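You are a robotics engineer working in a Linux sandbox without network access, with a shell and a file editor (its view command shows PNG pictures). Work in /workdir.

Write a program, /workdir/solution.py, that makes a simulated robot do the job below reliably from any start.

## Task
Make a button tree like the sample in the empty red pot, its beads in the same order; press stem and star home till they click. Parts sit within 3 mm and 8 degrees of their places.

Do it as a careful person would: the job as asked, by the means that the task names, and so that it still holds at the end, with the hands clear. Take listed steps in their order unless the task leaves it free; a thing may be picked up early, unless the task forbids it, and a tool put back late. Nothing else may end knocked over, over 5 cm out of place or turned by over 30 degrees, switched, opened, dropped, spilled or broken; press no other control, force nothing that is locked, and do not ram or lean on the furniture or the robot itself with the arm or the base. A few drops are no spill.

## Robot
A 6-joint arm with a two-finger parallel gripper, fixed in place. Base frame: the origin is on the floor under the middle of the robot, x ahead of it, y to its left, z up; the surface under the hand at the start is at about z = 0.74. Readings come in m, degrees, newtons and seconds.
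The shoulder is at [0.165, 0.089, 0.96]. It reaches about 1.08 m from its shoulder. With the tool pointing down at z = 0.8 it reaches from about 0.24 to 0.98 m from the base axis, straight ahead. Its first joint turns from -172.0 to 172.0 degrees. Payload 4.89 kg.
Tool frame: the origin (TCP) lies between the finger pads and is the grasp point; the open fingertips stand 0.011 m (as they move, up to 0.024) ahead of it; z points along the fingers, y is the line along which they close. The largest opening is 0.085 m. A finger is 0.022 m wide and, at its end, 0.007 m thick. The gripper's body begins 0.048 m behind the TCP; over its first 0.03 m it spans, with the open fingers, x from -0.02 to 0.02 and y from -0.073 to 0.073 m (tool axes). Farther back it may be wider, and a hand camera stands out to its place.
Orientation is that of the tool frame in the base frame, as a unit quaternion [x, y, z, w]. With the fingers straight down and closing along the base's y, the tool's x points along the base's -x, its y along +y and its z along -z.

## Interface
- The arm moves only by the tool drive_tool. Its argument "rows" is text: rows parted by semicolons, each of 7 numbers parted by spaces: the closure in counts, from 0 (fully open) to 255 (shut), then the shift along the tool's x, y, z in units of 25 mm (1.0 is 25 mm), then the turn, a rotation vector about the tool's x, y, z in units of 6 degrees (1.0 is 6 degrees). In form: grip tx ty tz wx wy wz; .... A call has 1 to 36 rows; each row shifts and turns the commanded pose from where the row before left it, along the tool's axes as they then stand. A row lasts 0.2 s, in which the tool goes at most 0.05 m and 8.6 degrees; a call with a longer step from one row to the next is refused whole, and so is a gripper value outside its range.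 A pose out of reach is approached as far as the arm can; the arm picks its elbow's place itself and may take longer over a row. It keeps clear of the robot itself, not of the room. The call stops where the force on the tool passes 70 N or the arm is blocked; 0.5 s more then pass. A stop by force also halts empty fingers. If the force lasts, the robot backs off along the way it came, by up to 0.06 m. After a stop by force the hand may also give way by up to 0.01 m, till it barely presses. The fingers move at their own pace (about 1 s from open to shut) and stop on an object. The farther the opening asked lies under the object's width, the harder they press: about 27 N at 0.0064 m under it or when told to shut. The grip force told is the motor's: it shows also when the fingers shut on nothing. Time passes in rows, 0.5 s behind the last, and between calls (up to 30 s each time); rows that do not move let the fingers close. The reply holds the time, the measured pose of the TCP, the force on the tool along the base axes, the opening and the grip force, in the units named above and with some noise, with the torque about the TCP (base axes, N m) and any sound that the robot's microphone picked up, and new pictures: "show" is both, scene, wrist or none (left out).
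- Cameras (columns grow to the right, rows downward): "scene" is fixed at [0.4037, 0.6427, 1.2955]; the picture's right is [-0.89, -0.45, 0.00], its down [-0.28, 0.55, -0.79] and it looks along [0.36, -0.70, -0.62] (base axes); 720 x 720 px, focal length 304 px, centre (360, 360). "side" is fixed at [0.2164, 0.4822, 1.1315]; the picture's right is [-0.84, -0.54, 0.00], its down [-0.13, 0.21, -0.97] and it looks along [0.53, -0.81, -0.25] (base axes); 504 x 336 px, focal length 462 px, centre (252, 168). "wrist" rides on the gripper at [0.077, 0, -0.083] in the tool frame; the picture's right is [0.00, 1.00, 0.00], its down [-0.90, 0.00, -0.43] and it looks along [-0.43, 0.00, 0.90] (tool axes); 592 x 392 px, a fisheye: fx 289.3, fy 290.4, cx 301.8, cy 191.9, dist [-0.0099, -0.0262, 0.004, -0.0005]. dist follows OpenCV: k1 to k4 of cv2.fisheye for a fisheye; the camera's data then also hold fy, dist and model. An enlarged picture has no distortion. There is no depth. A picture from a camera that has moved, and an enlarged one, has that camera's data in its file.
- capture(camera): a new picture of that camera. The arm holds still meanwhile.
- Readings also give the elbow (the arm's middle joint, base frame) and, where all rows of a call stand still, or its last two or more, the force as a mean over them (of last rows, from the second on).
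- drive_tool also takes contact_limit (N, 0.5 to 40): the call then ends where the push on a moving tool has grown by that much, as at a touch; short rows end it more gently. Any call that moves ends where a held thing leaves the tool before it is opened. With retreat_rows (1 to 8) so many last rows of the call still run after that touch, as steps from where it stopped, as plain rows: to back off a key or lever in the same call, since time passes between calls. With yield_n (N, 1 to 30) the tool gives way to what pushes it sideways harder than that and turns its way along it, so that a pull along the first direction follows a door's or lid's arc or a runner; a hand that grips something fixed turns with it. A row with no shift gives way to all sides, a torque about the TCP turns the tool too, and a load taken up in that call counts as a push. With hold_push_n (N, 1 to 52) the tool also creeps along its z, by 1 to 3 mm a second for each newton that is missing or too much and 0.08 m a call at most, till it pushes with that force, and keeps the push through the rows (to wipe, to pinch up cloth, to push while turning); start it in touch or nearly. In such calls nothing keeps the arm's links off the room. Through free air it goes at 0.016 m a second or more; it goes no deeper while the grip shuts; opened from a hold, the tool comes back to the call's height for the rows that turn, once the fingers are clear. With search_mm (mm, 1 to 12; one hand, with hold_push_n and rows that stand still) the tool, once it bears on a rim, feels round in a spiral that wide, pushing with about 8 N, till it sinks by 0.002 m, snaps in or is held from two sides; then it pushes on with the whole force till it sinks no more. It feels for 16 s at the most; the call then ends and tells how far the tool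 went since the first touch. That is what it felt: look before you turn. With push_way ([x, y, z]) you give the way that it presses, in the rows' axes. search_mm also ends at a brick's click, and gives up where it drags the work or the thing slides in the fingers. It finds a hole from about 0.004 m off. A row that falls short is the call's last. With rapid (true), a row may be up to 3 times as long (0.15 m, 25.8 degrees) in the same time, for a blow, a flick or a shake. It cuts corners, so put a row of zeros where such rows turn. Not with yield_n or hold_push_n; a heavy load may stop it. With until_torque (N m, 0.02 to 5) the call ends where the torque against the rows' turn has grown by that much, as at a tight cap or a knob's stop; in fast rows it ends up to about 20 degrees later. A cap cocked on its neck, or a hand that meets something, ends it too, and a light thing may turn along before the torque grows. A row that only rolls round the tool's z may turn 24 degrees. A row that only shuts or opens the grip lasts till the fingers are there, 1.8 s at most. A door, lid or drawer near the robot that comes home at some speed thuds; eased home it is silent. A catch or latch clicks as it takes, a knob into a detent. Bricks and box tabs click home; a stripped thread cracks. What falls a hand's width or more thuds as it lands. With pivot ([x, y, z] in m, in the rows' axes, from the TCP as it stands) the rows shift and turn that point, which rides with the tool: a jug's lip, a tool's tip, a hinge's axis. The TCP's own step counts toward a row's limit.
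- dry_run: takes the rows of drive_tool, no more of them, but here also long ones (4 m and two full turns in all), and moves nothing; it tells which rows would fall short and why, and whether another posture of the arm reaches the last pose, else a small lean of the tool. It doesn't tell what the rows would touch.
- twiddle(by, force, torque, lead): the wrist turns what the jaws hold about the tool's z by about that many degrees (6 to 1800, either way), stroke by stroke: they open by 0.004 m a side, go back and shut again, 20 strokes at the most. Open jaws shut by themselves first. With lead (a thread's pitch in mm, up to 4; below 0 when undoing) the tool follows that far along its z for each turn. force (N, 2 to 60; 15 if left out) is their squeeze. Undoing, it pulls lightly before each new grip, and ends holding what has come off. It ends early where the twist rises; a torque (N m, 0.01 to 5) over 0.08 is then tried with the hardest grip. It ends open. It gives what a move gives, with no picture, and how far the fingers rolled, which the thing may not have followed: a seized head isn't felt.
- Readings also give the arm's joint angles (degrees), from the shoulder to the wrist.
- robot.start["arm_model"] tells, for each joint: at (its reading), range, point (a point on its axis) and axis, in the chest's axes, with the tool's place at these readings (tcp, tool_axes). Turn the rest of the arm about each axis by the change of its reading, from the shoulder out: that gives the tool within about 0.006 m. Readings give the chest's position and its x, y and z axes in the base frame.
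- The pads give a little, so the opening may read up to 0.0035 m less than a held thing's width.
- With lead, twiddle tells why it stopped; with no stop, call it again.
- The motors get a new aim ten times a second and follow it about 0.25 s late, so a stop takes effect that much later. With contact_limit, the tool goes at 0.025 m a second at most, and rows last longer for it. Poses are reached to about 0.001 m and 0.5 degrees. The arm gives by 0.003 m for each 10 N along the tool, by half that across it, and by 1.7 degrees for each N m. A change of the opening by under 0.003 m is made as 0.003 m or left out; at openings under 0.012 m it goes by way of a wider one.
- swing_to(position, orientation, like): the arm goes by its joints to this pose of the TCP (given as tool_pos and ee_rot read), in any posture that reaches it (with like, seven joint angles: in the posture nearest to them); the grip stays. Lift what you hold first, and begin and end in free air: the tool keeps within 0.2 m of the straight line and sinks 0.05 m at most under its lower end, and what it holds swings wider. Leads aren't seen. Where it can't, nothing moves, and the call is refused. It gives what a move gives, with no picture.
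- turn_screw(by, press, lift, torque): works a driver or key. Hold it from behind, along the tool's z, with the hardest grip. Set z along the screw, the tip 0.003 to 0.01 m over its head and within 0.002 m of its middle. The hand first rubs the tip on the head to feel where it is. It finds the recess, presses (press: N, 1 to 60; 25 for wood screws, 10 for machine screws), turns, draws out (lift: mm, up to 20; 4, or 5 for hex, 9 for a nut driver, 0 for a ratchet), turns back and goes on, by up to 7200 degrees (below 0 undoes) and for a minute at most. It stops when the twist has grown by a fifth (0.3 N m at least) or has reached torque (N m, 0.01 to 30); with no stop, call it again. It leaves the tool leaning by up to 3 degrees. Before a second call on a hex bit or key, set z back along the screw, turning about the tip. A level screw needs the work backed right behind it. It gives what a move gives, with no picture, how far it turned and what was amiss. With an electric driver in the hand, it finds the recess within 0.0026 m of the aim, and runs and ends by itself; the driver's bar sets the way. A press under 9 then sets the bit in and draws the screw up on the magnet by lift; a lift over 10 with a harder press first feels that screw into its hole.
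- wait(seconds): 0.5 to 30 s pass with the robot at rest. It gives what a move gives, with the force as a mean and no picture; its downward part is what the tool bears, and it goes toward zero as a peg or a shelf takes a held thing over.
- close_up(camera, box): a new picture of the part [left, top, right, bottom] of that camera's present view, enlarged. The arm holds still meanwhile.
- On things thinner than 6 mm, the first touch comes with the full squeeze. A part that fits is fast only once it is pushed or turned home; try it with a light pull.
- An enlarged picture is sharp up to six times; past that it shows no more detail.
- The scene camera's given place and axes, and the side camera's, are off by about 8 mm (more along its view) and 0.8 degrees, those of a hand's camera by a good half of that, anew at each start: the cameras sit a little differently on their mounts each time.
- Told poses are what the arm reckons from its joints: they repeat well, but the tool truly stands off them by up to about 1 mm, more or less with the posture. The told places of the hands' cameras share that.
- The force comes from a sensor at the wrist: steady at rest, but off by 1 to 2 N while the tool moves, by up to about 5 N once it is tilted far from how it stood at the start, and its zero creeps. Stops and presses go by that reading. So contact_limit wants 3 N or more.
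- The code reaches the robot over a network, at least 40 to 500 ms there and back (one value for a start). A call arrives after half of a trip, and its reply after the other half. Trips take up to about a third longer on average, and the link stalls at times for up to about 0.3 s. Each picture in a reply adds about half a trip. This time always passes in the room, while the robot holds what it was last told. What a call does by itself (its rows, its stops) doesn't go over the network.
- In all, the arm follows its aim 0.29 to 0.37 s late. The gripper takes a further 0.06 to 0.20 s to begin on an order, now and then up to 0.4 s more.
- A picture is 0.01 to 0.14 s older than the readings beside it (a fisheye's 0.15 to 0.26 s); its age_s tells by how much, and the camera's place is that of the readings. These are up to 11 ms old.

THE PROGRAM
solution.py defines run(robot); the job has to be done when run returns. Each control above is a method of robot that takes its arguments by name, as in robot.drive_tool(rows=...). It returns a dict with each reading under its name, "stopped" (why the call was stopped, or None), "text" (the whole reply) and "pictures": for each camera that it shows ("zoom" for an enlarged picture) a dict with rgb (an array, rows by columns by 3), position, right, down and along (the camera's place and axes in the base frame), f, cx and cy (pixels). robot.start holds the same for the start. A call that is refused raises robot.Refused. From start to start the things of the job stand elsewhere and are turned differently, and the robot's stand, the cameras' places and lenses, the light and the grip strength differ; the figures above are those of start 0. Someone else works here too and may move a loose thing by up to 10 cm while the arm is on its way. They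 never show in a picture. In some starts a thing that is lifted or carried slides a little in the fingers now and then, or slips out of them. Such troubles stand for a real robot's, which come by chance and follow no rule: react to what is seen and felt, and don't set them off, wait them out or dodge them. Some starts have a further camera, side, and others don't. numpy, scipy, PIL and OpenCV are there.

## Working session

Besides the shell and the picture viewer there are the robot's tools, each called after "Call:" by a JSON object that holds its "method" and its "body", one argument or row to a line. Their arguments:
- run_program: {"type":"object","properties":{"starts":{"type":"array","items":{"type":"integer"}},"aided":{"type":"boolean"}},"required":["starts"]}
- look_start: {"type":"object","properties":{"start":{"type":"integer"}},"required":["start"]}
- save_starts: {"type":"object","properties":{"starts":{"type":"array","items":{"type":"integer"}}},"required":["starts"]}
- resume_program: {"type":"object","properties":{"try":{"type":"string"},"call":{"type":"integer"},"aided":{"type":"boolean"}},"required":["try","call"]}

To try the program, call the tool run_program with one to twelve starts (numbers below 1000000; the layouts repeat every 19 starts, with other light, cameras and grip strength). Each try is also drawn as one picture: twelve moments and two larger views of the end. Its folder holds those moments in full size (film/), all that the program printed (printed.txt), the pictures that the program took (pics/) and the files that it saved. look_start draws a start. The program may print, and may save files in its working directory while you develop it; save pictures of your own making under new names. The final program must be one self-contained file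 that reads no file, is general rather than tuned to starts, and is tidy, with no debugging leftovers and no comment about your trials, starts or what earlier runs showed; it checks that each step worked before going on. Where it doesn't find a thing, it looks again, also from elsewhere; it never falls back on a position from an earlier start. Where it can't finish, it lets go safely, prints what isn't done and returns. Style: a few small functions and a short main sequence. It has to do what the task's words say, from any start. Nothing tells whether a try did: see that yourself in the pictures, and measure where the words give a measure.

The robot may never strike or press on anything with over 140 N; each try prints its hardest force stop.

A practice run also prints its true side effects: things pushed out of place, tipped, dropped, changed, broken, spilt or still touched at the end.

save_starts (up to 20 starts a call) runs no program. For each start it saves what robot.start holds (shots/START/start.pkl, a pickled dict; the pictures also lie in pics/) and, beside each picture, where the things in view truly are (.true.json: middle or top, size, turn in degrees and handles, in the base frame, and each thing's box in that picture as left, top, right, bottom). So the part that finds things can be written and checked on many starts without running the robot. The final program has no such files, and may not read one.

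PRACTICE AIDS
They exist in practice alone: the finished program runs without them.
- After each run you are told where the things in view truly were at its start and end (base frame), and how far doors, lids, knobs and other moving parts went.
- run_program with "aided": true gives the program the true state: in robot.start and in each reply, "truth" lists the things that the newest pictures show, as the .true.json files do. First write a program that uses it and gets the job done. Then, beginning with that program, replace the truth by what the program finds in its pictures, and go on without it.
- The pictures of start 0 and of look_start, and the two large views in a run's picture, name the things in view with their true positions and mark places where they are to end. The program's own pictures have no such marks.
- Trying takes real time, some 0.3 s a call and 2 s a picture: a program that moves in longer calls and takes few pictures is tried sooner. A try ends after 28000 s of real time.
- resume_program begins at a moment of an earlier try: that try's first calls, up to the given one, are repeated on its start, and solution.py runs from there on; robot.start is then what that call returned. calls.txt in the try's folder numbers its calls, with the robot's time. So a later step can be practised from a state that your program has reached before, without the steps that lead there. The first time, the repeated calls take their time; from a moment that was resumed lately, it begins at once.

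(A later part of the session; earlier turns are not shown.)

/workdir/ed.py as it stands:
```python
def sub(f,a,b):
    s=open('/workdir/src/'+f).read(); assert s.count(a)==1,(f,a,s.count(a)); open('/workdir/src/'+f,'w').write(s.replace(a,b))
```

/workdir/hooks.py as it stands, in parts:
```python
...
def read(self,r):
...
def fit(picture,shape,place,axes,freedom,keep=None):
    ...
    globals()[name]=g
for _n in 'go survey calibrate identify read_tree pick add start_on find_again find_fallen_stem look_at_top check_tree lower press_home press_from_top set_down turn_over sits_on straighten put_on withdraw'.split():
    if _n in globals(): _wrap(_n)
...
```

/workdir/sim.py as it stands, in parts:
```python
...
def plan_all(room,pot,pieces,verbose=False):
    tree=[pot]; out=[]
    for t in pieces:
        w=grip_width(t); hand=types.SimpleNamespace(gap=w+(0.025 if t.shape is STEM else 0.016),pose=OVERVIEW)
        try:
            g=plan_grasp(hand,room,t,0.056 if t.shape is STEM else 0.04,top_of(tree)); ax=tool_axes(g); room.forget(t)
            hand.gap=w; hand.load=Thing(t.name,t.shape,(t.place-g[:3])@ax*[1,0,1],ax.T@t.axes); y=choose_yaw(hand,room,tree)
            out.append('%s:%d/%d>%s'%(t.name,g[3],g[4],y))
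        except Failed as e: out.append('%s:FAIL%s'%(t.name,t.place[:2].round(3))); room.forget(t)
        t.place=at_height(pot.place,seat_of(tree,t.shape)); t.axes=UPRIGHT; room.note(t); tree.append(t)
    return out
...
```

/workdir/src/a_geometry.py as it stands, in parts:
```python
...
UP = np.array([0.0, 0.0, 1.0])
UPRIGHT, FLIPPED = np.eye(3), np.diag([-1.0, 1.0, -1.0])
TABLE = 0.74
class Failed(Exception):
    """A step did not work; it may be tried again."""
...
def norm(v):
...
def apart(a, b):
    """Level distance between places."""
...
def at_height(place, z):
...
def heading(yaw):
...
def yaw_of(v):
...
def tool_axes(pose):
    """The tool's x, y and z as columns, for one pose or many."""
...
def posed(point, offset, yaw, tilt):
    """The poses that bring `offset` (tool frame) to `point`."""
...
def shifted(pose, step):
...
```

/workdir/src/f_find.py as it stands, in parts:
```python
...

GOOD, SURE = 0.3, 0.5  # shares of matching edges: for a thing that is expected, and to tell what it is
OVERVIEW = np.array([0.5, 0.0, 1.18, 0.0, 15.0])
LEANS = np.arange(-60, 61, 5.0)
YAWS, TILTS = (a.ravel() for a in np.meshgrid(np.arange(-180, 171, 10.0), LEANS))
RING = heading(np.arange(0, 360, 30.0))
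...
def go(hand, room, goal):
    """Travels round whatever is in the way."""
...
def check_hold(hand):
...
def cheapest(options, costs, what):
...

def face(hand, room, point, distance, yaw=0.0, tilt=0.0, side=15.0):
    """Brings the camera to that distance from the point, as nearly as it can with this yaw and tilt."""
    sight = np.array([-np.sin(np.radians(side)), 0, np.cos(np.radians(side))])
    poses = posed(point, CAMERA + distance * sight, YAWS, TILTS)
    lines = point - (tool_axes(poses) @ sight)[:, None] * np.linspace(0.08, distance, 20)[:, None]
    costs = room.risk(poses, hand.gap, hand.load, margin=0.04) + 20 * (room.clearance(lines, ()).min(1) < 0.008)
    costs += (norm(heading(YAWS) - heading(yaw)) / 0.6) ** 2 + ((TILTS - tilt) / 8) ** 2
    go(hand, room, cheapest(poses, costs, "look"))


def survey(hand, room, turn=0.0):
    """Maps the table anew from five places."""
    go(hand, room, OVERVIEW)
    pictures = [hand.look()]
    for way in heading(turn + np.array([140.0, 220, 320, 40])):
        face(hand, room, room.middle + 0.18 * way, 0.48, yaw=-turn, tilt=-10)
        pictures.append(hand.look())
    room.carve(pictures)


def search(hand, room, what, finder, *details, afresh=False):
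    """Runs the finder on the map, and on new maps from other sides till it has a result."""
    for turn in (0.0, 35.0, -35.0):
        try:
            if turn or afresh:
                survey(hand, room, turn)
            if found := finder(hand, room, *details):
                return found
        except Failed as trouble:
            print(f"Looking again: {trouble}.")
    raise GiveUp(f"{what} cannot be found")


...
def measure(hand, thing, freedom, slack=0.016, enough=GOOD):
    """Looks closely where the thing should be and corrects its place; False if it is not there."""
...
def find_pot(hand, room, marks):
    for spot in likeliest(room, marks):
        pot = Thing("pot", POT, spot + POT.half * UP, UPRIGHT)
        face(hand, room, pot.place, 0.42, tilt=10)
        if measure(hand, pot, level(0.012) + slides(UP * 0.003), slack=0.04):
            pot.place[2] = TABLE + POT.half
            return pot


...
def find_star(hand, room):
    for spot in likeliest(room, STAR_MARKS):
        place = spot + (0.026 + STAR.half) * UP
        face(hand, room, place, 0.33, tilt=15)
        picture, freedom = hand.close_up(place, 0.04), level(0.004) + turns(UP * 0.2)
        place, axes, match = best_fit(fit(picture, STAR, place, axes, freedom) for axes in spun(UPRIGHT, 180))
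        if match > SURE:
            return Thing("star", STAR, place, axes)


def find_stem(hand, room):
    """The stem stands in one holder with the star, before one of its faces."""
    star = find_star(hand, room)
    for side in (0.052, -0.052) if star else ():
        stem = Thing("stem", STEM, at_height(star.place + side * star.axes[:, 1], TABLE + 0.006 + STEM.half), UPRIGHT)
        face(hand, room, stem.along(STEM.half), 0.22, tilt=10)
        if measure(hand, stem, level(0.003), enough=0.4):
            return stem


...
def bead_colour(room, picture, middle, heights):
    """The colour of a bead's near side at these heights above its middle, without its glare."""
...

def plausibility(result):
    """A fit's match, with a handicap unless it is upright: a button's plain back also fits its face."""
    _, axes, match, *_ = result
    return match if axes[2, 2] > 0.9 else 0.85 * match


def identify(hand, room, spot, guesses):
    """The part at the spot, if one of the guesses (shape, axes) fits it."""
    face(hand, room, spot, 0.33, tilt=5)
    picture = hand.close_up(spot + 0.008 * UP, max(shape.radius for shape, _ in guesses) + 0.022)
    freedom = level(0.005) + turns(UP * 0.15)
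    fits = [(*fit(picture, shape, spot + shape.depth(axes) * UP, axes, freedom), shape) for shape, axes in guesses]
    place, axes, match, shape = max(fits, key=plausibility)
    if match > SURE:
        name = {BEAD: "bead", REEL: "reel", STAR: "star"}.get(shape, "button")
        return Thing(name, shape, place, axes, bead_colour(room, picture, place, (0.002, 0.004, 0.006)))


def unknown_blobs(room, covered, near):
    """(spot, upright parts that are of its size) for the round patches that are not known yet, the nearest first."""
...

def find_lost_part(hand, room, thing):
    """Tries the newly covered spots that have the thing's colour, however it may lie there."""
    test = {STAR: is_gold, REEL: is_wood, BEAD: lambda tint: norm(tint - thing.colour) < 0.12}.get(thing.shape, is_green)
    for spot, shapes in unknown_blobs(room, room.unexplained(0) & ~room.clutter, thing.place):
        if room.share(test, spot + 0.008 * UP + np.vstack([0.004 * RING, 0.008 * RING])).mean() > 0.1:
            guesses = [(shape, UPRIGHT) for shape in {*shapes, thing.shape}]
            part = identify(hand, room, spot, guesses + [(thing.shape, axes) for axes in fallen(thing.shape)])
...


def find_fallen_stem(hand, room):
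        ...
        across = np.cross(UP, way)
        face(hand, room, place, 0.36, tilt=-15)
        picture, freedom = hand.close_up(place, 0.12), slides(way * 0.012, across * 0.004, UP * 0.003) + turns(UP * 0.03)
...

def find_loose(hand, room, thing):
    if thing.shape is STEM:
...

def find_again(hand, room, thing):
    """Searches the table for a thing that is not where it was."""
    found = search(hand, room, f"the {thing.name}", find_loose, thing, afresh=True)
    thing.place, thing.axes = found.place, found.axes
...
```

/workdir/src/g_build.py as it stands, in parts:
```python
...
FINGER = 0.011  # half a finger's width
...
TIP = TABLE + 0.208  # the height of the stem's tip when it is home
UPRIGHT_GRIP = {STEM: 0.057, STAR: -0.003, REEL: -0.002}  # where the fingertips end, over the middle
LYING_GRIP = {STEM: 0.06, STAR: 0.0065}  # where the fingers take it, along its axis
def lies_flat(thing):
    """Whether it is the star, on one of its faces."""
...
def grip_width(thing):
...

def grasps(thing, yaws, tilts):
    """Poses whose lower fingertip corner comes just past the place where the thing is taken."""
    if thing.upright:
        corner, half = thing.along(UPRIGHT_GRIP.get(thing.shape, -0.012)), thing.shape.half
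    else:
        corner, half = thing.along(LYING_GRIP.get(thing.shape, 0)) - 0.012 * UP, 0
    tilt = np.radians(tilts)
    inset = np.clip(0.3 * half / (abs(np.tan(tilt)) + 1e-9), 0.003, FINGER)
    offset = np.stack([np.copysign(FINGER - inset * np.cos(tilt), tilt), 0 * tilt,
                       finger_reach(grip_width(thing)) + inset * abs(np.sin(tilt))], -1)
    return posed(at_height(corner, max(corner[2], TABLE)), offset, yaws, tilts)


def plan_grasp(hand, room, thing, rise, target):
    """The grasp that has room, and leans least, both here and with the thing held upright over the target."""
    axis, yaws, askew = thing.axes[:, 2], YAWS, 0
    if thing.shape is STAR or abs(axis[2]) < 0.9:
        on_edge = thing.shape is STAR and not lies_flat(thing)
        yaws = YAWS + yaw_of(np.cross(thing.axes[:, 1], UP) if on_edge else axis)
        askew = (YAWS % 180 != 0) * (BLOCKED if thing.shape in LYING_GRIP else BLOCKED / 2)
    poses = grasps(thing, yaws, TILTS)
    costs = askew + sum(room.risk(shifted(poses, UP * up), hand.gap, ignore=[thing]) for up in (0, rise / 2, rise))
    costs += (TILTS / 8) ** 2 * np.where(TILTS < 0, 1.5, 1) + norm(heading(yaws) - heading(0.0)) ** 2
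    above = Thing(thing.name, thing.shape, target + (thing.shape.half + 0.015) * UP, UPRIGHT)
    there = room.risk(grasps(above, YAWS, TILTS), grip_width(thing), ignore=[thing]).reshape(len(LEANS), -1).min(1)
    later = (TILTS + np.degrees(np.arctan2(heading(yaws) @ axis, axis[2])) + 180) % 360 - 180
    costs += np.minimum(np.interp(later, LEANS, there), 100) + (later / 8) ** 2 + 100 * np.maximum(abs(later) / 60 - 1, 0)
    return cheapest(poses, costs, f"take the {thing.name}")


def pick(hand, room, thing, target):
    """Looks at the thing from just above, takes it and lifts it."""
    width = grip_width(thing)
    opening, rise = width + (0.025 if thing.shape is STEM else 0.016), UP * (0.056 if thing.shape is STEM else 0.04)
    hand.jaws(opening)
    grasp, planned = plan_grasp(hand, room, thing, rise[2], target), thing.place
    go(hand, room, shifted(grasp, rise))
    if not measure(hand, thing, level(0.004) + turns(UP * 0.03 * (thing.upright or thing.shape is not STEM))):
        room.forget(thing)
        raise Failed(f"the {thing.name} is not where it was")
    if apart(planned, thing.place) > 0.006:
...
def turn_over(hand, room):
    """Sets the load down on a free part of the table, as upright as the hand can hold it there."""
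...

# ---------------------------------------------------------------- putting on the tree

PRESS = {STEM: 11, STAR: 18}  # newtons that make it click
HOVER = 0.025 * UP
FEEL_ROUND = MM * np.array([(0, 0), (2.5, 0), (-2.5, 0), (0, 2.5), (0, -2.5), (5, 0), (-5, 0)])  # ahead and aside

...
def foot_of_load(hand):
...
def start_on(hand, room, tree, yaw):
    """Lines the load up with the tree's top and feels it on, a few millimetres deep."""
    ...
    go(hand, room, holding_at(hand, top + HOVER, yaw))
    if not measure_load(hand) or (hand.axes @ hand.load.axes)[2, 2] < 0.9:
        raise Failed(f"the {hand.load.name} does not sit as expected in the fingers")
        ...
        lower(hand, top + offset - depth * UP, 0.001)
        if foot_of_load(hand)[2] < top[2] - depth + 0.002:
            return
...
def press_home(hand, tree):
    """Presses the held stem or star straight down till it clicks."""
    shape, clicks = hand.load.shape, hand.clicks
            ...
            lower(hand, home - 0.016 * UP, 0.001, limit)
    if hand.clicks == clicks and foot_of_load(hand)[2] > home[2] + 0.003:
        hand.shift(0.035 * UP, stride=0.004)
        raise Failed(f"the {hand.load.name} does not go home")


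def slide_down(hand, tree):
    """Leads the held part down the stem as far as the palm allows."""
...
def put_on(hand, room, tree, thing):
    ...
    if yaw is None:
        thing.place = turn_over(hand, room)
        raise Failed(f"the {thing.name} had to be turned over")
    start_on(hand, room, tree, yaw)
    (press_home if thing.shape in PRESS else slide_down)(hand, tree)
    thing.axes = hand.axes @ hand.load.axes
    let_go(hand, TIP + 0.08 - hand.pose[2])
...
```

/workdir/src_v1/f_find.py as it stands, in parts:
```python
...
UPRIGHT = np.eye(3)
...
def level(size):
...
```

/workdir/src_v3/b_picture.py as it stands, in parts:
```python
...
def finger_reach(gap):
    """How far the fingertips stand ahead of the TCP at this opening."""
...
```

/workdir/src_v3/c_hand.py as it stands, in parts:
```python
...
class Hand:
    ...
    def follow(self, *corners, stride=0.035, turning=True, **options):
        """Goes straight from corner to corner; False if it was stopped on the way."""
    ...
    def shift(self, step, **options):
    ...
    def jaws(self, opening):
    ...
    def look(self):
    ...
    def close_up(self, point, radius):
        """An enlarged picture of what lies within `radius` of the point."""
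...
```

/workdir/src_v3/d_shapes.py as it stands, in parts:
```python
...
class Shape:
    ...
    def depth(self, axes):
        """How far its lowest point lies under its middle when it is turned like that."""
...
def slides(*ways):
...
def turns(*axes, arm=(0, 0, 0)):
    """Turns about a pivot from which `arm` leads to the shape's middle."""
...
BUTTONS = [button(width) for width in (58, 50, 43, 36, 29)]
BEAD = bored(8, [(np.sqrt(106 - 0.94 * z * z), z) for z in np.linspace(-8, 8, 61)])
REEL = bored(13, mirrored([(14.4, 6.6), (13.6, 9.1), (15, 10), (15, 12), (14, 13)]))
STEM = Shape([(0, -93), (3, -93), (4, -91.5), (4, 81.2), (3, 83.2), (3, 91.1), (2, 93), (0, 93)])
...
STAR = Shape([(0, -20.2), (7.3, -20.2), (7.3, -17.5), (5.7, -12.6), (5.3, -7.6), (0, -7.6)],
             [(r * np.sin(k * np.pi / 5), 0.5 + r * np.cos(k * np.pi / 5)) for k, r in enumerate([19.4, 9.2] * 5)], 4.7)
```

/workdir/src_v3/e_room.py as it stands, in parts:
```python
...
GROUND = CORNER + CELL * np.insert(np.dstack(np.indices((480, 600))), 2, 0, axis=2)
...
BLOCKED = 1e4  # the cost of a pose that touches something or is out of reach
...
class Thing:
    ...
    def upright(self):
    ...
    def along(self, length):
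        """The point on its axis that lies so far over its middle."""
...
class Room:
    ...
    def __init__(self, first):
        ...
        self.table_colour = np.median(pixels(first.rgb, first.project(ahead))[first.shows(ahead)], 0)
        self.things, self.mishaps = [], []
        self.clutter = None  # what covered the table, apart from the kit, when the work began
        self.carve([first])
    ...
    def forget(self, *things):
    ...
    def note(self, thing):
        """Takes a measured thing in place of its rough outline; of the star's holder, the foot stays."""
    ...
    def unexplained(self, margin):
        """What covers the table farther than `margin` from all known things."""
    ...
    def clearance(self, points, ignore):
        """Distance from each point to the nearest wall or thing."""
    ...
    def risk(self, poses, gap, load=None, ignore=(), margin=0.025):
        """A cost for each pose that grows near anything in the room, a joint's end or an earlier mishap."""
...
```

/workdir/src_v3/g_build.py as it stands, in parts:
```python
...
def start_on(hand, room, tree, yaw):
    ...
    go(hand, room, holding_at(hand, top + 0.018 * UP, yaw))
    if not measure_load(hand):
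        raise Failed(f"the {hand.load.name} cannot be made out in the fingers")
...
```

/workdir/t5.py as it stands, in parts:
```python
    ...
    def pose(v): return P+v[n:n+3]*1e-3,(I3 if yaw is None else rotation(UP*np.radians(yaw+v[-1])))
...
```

View /workdir/v/m.png

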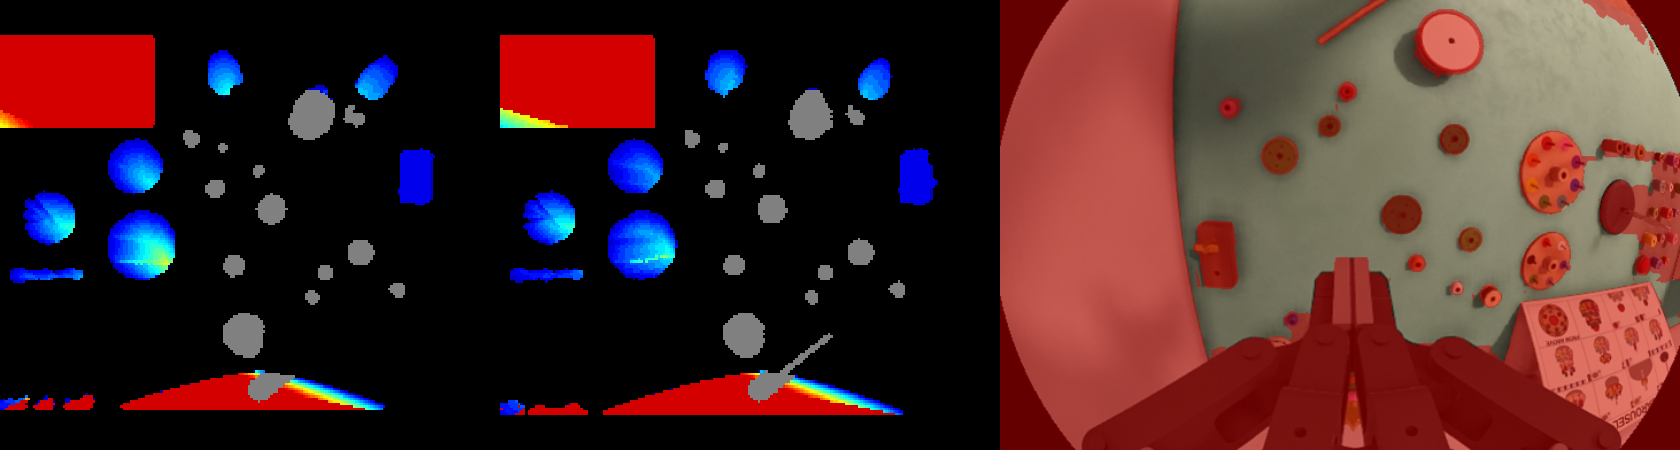

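```bash
cd /workdir && cat > /tmp/e.py <<'EOF'
import sys,re; sys.path.insert(0,'/workdir')
from ed import sub
g='g_build.py'; f='f_find.py'
# survey: near edge, and the side from which things are looked at
sub(f,'''def survey(hand, room, turn=0.0):
    """Maps the table anew from five places."""
    go(hand, room, OVERVIEW)
    pictures = [hand.look()]
    for way in heading(turn + np.array([140.0, 220, 320, 40])):
        face(hand, room, room.middle + 0.18 * way, 0.48, yaw=-turn, tilt=-10)
        pictures.append(hand.look())
''','''def survey(hand, room, yaw=0.0):
    """Maps the table anew from six places; till the next map, things are looked at with this yaw."""
    go(hand, room, OVERVIEW)
    pictures, room.yaw = [hand.look()], yaw
    near_edge = np.array([room.low[0] + 0.08, room.middle[1], TABLE])
    for spot in [near_edge, *(room.middle + 0.18 * heading(np.array([220.0, 320, 40, 140]) - yaw))]:
        face(hand, room, spot, 0.48, yaw, tilt=-20 if spot is near_edge else -10)
        pictures.append(hand.look())
''')
sub(f,'''    for turn in (0.0, 35.0, -35.0):
        try:
            if turn or afresh:
                survey(hand, room, turn)''','''    for yaw in (0.0, -40.0, 40.0):
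        try:
            if yaw or afresh:
                survey(hand, room, yaw)''')
sub('e_room.py','''        self.things, self.mishaps = [], []
''','''        self.things, self.mishaps, self.yaw = [], [], 0.0
''')
sub(f,'face(hand, room, pot.place, 0.42, tilt=10)','face(hand, room, pot.place, 0.42, room.yaw, tilt=10)')
sub(f,'face(hand, room, place, 0.33, tilt=15)','face(hand, room, place, 0.33, room.yaw, tilt=15)')
sub(f,'0.22, tilt=10)','0.22, room.yaw, tilt=10)')
sub(f,'face(hand, room, spot, 0.33, tilt=5)','face(hand, room, spot, 0.33, room.yaw, tilt=5)')
sub(f,'face(hand, room, place, 0.36, tilt=-15)','face(hand, room, place, 0.36, room.yaw, tilt=-15)')
sub(f,'distance, yaw=0.0, tilt=0.0, side=15.0)','distance, yaw, tilt, side=15.0)')
# identify
sub(f,'''def plausibility(result):
    """A fit's match, with a handicap unless it is upright: a button's plain back also fits its face."""
    _, axes, match, *_ = result
    return match if axes[2, 2] > 0.9 else 0.85 * match


''','''def best_guess(picture, guesses, freedom):
    """Fits each (shape, place, axes) and returns the best as a thing, with its match.

    A round part that is not upright shows fewer edges, which fit more easily, so it counts less.
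    """
    fits = []
    for shape, place, axes in guesses:
        place, axes, match = fit(picture, shape, place, axes, freedom)
        thing = Thing(NAMES.get(shape, "button"), shape, place, axes)
        fits.append((thing, match if thing.upright or shape is STAR else 0.85 * match))
    return max(fits, key=lambda result: result[1])


''')
sub(f,'''    freedom = level(0.005) + turns(UP * 0.15)
    fits = [(*fit(picture, shape, spot + shape.depth(axes) * UP, axes, freedom), shape) for shape, axes in guesses]
    place, axes, match, shape = max(fits, key=plausibility)
    if match > SURE:
        name = {BEAD: "bead", REEL: "reel", STAR: "star"}.get(shape, "button")
        return Thing(name, shape, place, axes, bead_colour(room, picture, place, (0.002, 0.004, 0.006)))
''','''    guesses = [(shape, spot + shape.depth(axes) * UP, axes) for shape, axes in guesses]
    part, match = best_guess(picture, guesses, level(0.005) + turns(UP * 0.15))
    part.colour = bead_colour(room, picture, part.place, (0.002, 0.004, 0.006))
    if match > (FAIR if part.shape is BEAD or not part.upright else SURE):
        return part
''')
sub(f,'''GOOD, SURE = 0.3, 0.5  # shares of matching edges: for a thing that is expected, and to tell what it is
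''','''NAMES = {STEM: "stem", REEL: "reel", BEAD: "bead", STAR: "star"}
GOOD, FAIR, SURE = 0.3, 0.4, 0.5  # shares of matching edges; the less is known of a thing, the more it takes
''')
sub(f,'enough=0.4)','enough=FAIR)')
sub(f,'''def find_lost_part(hand, room, thing):
    """Tries the newly covered spots that have the thing's colour, however it may lie there."""
    test = {STAR: is_gold, REEL: is_wood, BEAD: lambda tint: norm(tint - thing.colour) < 0.12}.get(thing.shape, is_green)
    for spot, shapes in unknown_blobs(room, room.unexplained(0) & ~room.clutter, thing.place):
        if room.share(test, spot + 0.008 * UP + np.vstack([0.004 * RING, 0.008 * RING])).mean() > 0.1:
''','''def find_lost_part(hand, room, thing, tree):
    """Tries the newly covered spots that have the thing's colour, then the tree's ledges, however it may lie there."""
    test = {STAR: is_gold, REEL: is_wood, BEAD: lambda tint: norm(tint - thing.colour) < 0.12}.get(thing.shape, is_green)

    def shows_colour(spot):
        return room.share(test, spot + 0.008 * UP + np.vstack([0.004 * RING, 0.008 * RING])).mean()

    spots = list(unknown_blobs(room, room.unexplained(0) & ~room.clutter, thing.place))
    for ledge in [tree[0], *[part for part in tree if part.shape in BUTTONS][-1:]]:
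        radii = np.linspace(0.012, ledge.shape.radius, 6)[:, None, None]
        spots.append((max((ledge.along(ledge.shape.half) + radii * RING).reshape(-1, 3), key=shows_colour), []))
    for spot, shapes in spots:
        if shows_colour(spot) > 0.1:
''')
sub(f,'''def find_loose(hand, room, thing):''','''def find_loose(hand, room, thing, tree):''')
sub(f,'find_lost_part(hand, room, thing)\n','find_lost_part(hand, room, thing, tree)\n')
sub(f,'def find_again(hand, room, thing):','def find_again(hand, room, thing, tree):')
sub(f,'find_loose, thing, afresh','find_loose, thing, tree, afresh')
sub(g,'find_again(hand, room, thing)','find_again(hand, room, thing, tree)')
# grasps
s=open('/workdir/src/'+g).read(); a=s.index('def grasps('); b=s.index('# ---------------------------------------------------------------- putting on the tree')
s=s[:a]+'''def grasps(thing, yaws, tilts):
    """Poses whose lower fingertip corner comes just past the place where the thing is taken."""
    if thing.upright:
        corner, half = thing.along(UPRIGHT_GRIP.get(thing.shape, -0.012)), thing.shape.half
    else:
        corner, half = thing.along(LYING_GRIP.get(thing.shape, 0)) - 0.012 * UP, 0
    tilt = np.radians(tilts)
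    inset = np.clip(0.3 * half / (abs(np.tan(tilt)) + 1e-9), 0.003, FINGER)
    offset = np.stack([np.copysign(FINGER - inset * np.cos(tilt), tilt), 0 * tilt,
                       finger_reach(grip_width(thing)) + inset * abs(np.sin(tilt))], -1)
    bottom = thing.place[2] - thing.shape.depth(thing.axes)
    return posed(at_height(corner, max(corner[2], bottom)), offset, yaws, tilts)


def square_yaws(thing):
    """All yaws, counted from one at which the fingers close squarely on the thing, and which of them are askew."""
    if thing.upright and thing.shape is not STAR or thing.axes[2, 2] < -0.9 and thing.shape is not STAR:
        return YAWS, np.zeros(len(YAWS), bool)
    on_edge = thing.shape is STAR and not lies_flat(thing)
    return YAWS + yaw_of(np.cross(thing.axes[:, 1], UP) if on_edge else thing.axes[:, 2]), YAWS % 180 != 0


def reach_costs(hand, room, thing, poses):
    return sum(room.risk(shifted(poses, approach(thing) * share), hand.gap, ignore=[thing]) for share in (0, 0.5, 1))


def approach(thing):
    return UP * (0.056 if thing.shape is STEM else 0.04)


def proper_grasp(hand, room, thing, target):
    """The grasp that has room, and leans least, both here and with the thing held upright over the target."""
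    axis, (yaws, askew) = thing.axes[:, 2], square_yaws(thing)
    poses = grasps(thing, yaws, TILTS)
    costs = reach_costs(hand, room, thing, poses) + BLOCKED * askew
    costs += (TILTS / 8) ** 2 * np.where(TILTS < 0, 1.5, 1) + norm(heading(yaws) - heading(0.0)) ** 2
    above = Thing(thing.name, thing.shape, target + thing.shape.half * UP + HOVER, UPRIGHT)
    there = room.risk(grasps(above, YAWS, TILTS), grip_width(thing), ignore=[thing]).reshape(len(LEANS), -1).min(1)
    later = (TILTS + np.degrees(np.arctan2(heading(yaws) @ axis, axis[2])) + 180) % 360 - 180
    costs += np.minimum(np.interp(later, LEANS, there), 100) + (later / 8) ** 2 + 100 * np.maximum(abs(later) / 60 - 1, 0)
    if costs.min() < BLOCKED:
        return poses[np.argmin(costs)]


def makeshift_grasp(hand, room, thing):
    """Any grasp that has room, off its place or askew, to get the thing out of a tight spot."""
    yaws, askew = square_yaws(thing)
    options, costs = [], []
    for share in (-1, -0.5, 0, 0.5, 1):
        step = (share - 1) * 0.07 * thing.axes[:, 2] if thing.shape is STEM else share * 0.007 * heading(yaws)
        options.append(grasps(thing, yaws, TILTS))
        options[-1][:, :3] += step
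        costs.append(reach_costs(hand, room, thing, options[-1]) + (TILTS / 8) ** 2 + 20 * share ** 2
                     + askew * (BLOCKED if thing.shape in LYING_GRIP else 20))
    return cheapest(np.vstack(options), np.hstack(costs), f"take the {thing.name}")


def grip(hand, room, thing, grasp):
    """Looks at the thing from just above the grasp, takes it and lifts it."""
    width, opening, planned = grip_width(thing), hand.gap, thing.place
    go(hand, room, shifted(grasp, approach(thing)))
    if not measure(hand, thing, level(0.004) + turns(UP * 0.03 * (thing.upright or thing.shape is not STEM))):
        room.forget(thing)
        raise Failed(f"the {thing.name} is not where it was")
    if apart(planned, thing.place) > 0.006:
        room.note(thing)
        raise Failed(f"the {thing.name} has shifted")
    grasp = shifted(grasp, thing.place - planned)
    hand.follow(shifted(grasp, 0.8 * approach(thing)))
    hand.follow(grasp, stride=0.004, contact_limit=4)
    askew = abs(hand.axes[:, 1] @ thing.axes[:, 2]) > 0.1
    if hand.pose[2] < grasp[2] + 0.003:
        hand.jaws(0 if askew else max(width - 0.012, 0))
    room.forget(thing)
    if not 0.004 < hand.gap < opening - 0.004 or not askew and abs(hand.gap - width) > 0.004:
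        room.mishaps.append(grasp)
        hand.jaws(opening)
        hand.shift(approach(thing))
        raise Failed(f"the fingers missed the {thing.name}")
    place = (thing.place - hand.pose[:3]) @ hand.axes * [1, 0, 1]
    hand.load = Thing(thing.name, thing.shape, place, hand.axes.T @ thing.axes)
    hand.picked_at, hand.picked_gap = hand.pose, hand.gap
    hand.shift(0.035 * UP, stride=0.007)
    check_hold(hand)


def pick(hand, room, thing, target):
    hand.jaws(grip_width(thing) + (0.025 if thing.shape is STEM else 0.016))
    grasp = proper_grasp(hand, room, thing, target)
    if grasp is None:
        hand.jaws(grip_width(thing) + 0.01)
        grip(hand, room, thing, makeshift_grasp(hand, room, thing))
        lay_aside(hand, room, thing)
    grip(hand, room, thing, grasp)


def let_go(hand, rise):
    hand.load = None
    hand.jaws(hand.gap + 0.016)
    hand.shift(rise * UP, stride=0.015)


def set_down(hand, room, pose):
    """Feels its way down to the pose and leaves the load there."""
    go(hand, room, shifted(pose, 0.035 * UP))
    hand.follow(shifted(pose, -0.004 * UP), stride=0.002, contact_limit=3)
    let_go(hand, 0.08)


def lay_aside(hand, room, thing):
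    """Sets the load down on a free part of the table, turned so that it can be taken better."""
    load, spots = hand.load, GROUND[::8, ::8][GROUND[::8, ::8, 0] > room.low[0] + 0.18]
    spot = spots[np.argmax(np.minimum(room.clearance(spots, ()), 0.1) - 0.1 * apart(spots, room.middle))]
    turned = tool_axes(posed(spot, np.zeros(3), YAWS, TILTS)) @ load.axes
    poses = posed(np.array([spot + load.shape.depth(axes) * UP for axes in turned]), load.place, YAWS, TILTS)
    axis = turned[:, :, 2]
    awkward = 1000 * abs(axis[:, 2]) + 20 * axis[:, 0] if load.shape is STEM else -200 * axis[:, 2]
    costs = room.risk(poses, hand.gap) + room.risk(shifted(poses, 0.035 * UP), hand.gap, load) + awkward
    set_down(hand, room, cheapest(poses, costs, f"put the {thing.name} down"))
    thing.place = spot
    raise Failed(f"the {thing.name} has to be taken anew")


def measure_load(hand):
    """Corrects how the held thing sits between the fingers; True if it shows, and upright."""
    load, (x, y, z) = hand.load, hand.axes.T
    place, axes = hand.pose[:3] + hand.axes @ load.place, hand.axes @ load.axes
    if load.shape is STEM:  # seen nearly end on, it does not show how far it stands out
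        freedom = slides(x * 0.001, y * 0.0005) + turns(y * 0.04, x * 0.005, arm=place - hand.pose[:3])
    else:
        freedom = slides(x * 0.002, y * 0.0005, z * 0.003) + turns(y * 0.04, x * 0.005)
    picture = hand.close_up(place, max(load.shape.radius, 0.7 * load.shape.half) + 0.012)
    sides = [UPRIGHT, FLIPPED] if load.shape in BUTTONS else [UPRIGHT]
    seen, match = best_guess(picture, [(load.shape, place, axes @ side) for side in sides], freedom)
    if match > GOOD:
        load.place, load.axes = (seen.place - hand.pose[:3]) @ hand.axes, hand.axes.T @ seen.axes
    return match > GOOD and seen.upright


'''+s[b:]
open('/workdir/src/'+g,'w').write(s)
sub(g,'''HOVER = 0.025 * UP
''','')
sub(g,'''UPRIGHT_GRIP =''','''HOVER = 0.025 * UP  # from the tree's top to the foot of what is about to go on
UPRIGHT_GRIP =''')
sub(g,'''    if thing.upright and thing.shape is not STAR or thing.axes[2, 2] < -0.9 and thing.shape is not STAR:''','''    if abs(thing.axes[2, 2]) > 0.9 and thing.shape is not STAR:''')
sub(g,'''    if not measure_load(hand) or (hand.axes @ hand.load.axes)[2, 2] < 0.9:''','''    if not measure_load(hand):''')
sub(g,'top[2] - depth + 0.002','top[2] - 0.55 * depth')
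sub(g,'''    """Presses the held stem or star straight down till it clicks."""''','''    """Presses the held stem or star straight down till it clicks; False if it does not."""''')
sub(g,'''    if hand.clicks == clicks and foot_of_load(hand)[2] > home[2] + 0.003:
        hand.shift(0.035 * UP, stride=0.004)
        raise Failed(f"the {hand.load.name} does not go home")
''','''    return hand.clicks > clicks
''')
sub(g,'''        thing.place = turn_over(hand, room)
        raise Failed(f"the {thing.name} had to be turned over")
    start_on(hand, room, tree, yaw)
    (press_home if thing.shape in PRESS else slide_down)(hand, tree)
''','''        lay_aside(hand, room, thing)
    start_on(hand, room, tree, yaw)
    if thing.shape not in PRESS:
        slide_down(hand, tree)
    elif not press_home(hand, tree):
        hand.shift(0.05 * UP, stride=0.004)
        lay_aside(hand, room, thing)
''')
EOF
python3 /tmp/e.py; sed -i 's/set_down turn_over/set_down lay_aside makeshift_grasp/' hooks.py; sed -i 's/W\[2:7\]/W[2:7+(run>"030")]/; s/g=plan_grasp(hand,room,t,0.056 if t.shape is STEM else 0.04,top_of(tree)); ax/g=proper_grasp(hand,room,t,top_of(tree)); g=makeshift_grasp(hand,room,t) if g is None else g; ax/' sim.py; python3 sim.py 029_start7 027_start118; python3 mki.py 2 1=star,button 3=star,stem,bead 6=reel,star 7=stem,star,button 9=stem,reel,star 11=button,star
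```

```text
029_start7 STEM:-70/15>0.0 REEL:0/-5>0.0 B58:0/0>0.0 BEAD:-30/0>0.0 B50:0/0>0.0 BEAD:-10/-10>0.0 B43:0/-15>0.0 BEAD:-10/0>0.0 B36:30/5>0.0 BEAD:-10/5>0.0 B29:0/0>0.0 BEAD:0/0>0.0 STAR:63/-10>0.0
027_start118 STEM:-30/5>0.0 REEL:0/0>0.0 B58:60/-60>None BEAD:0/0>0.0 B50:0/-5>0.0 BEAD:30/-10>0.0 B43:-10/0>0.0 BEAD:0/0>0.0 B36:-60/0>0.0 BEAD:40/-5>0.0 B29:-80/25>0.0 BEAD:-10/0>0.0 STAR:-78/5>0.0
1414 solution.py
```

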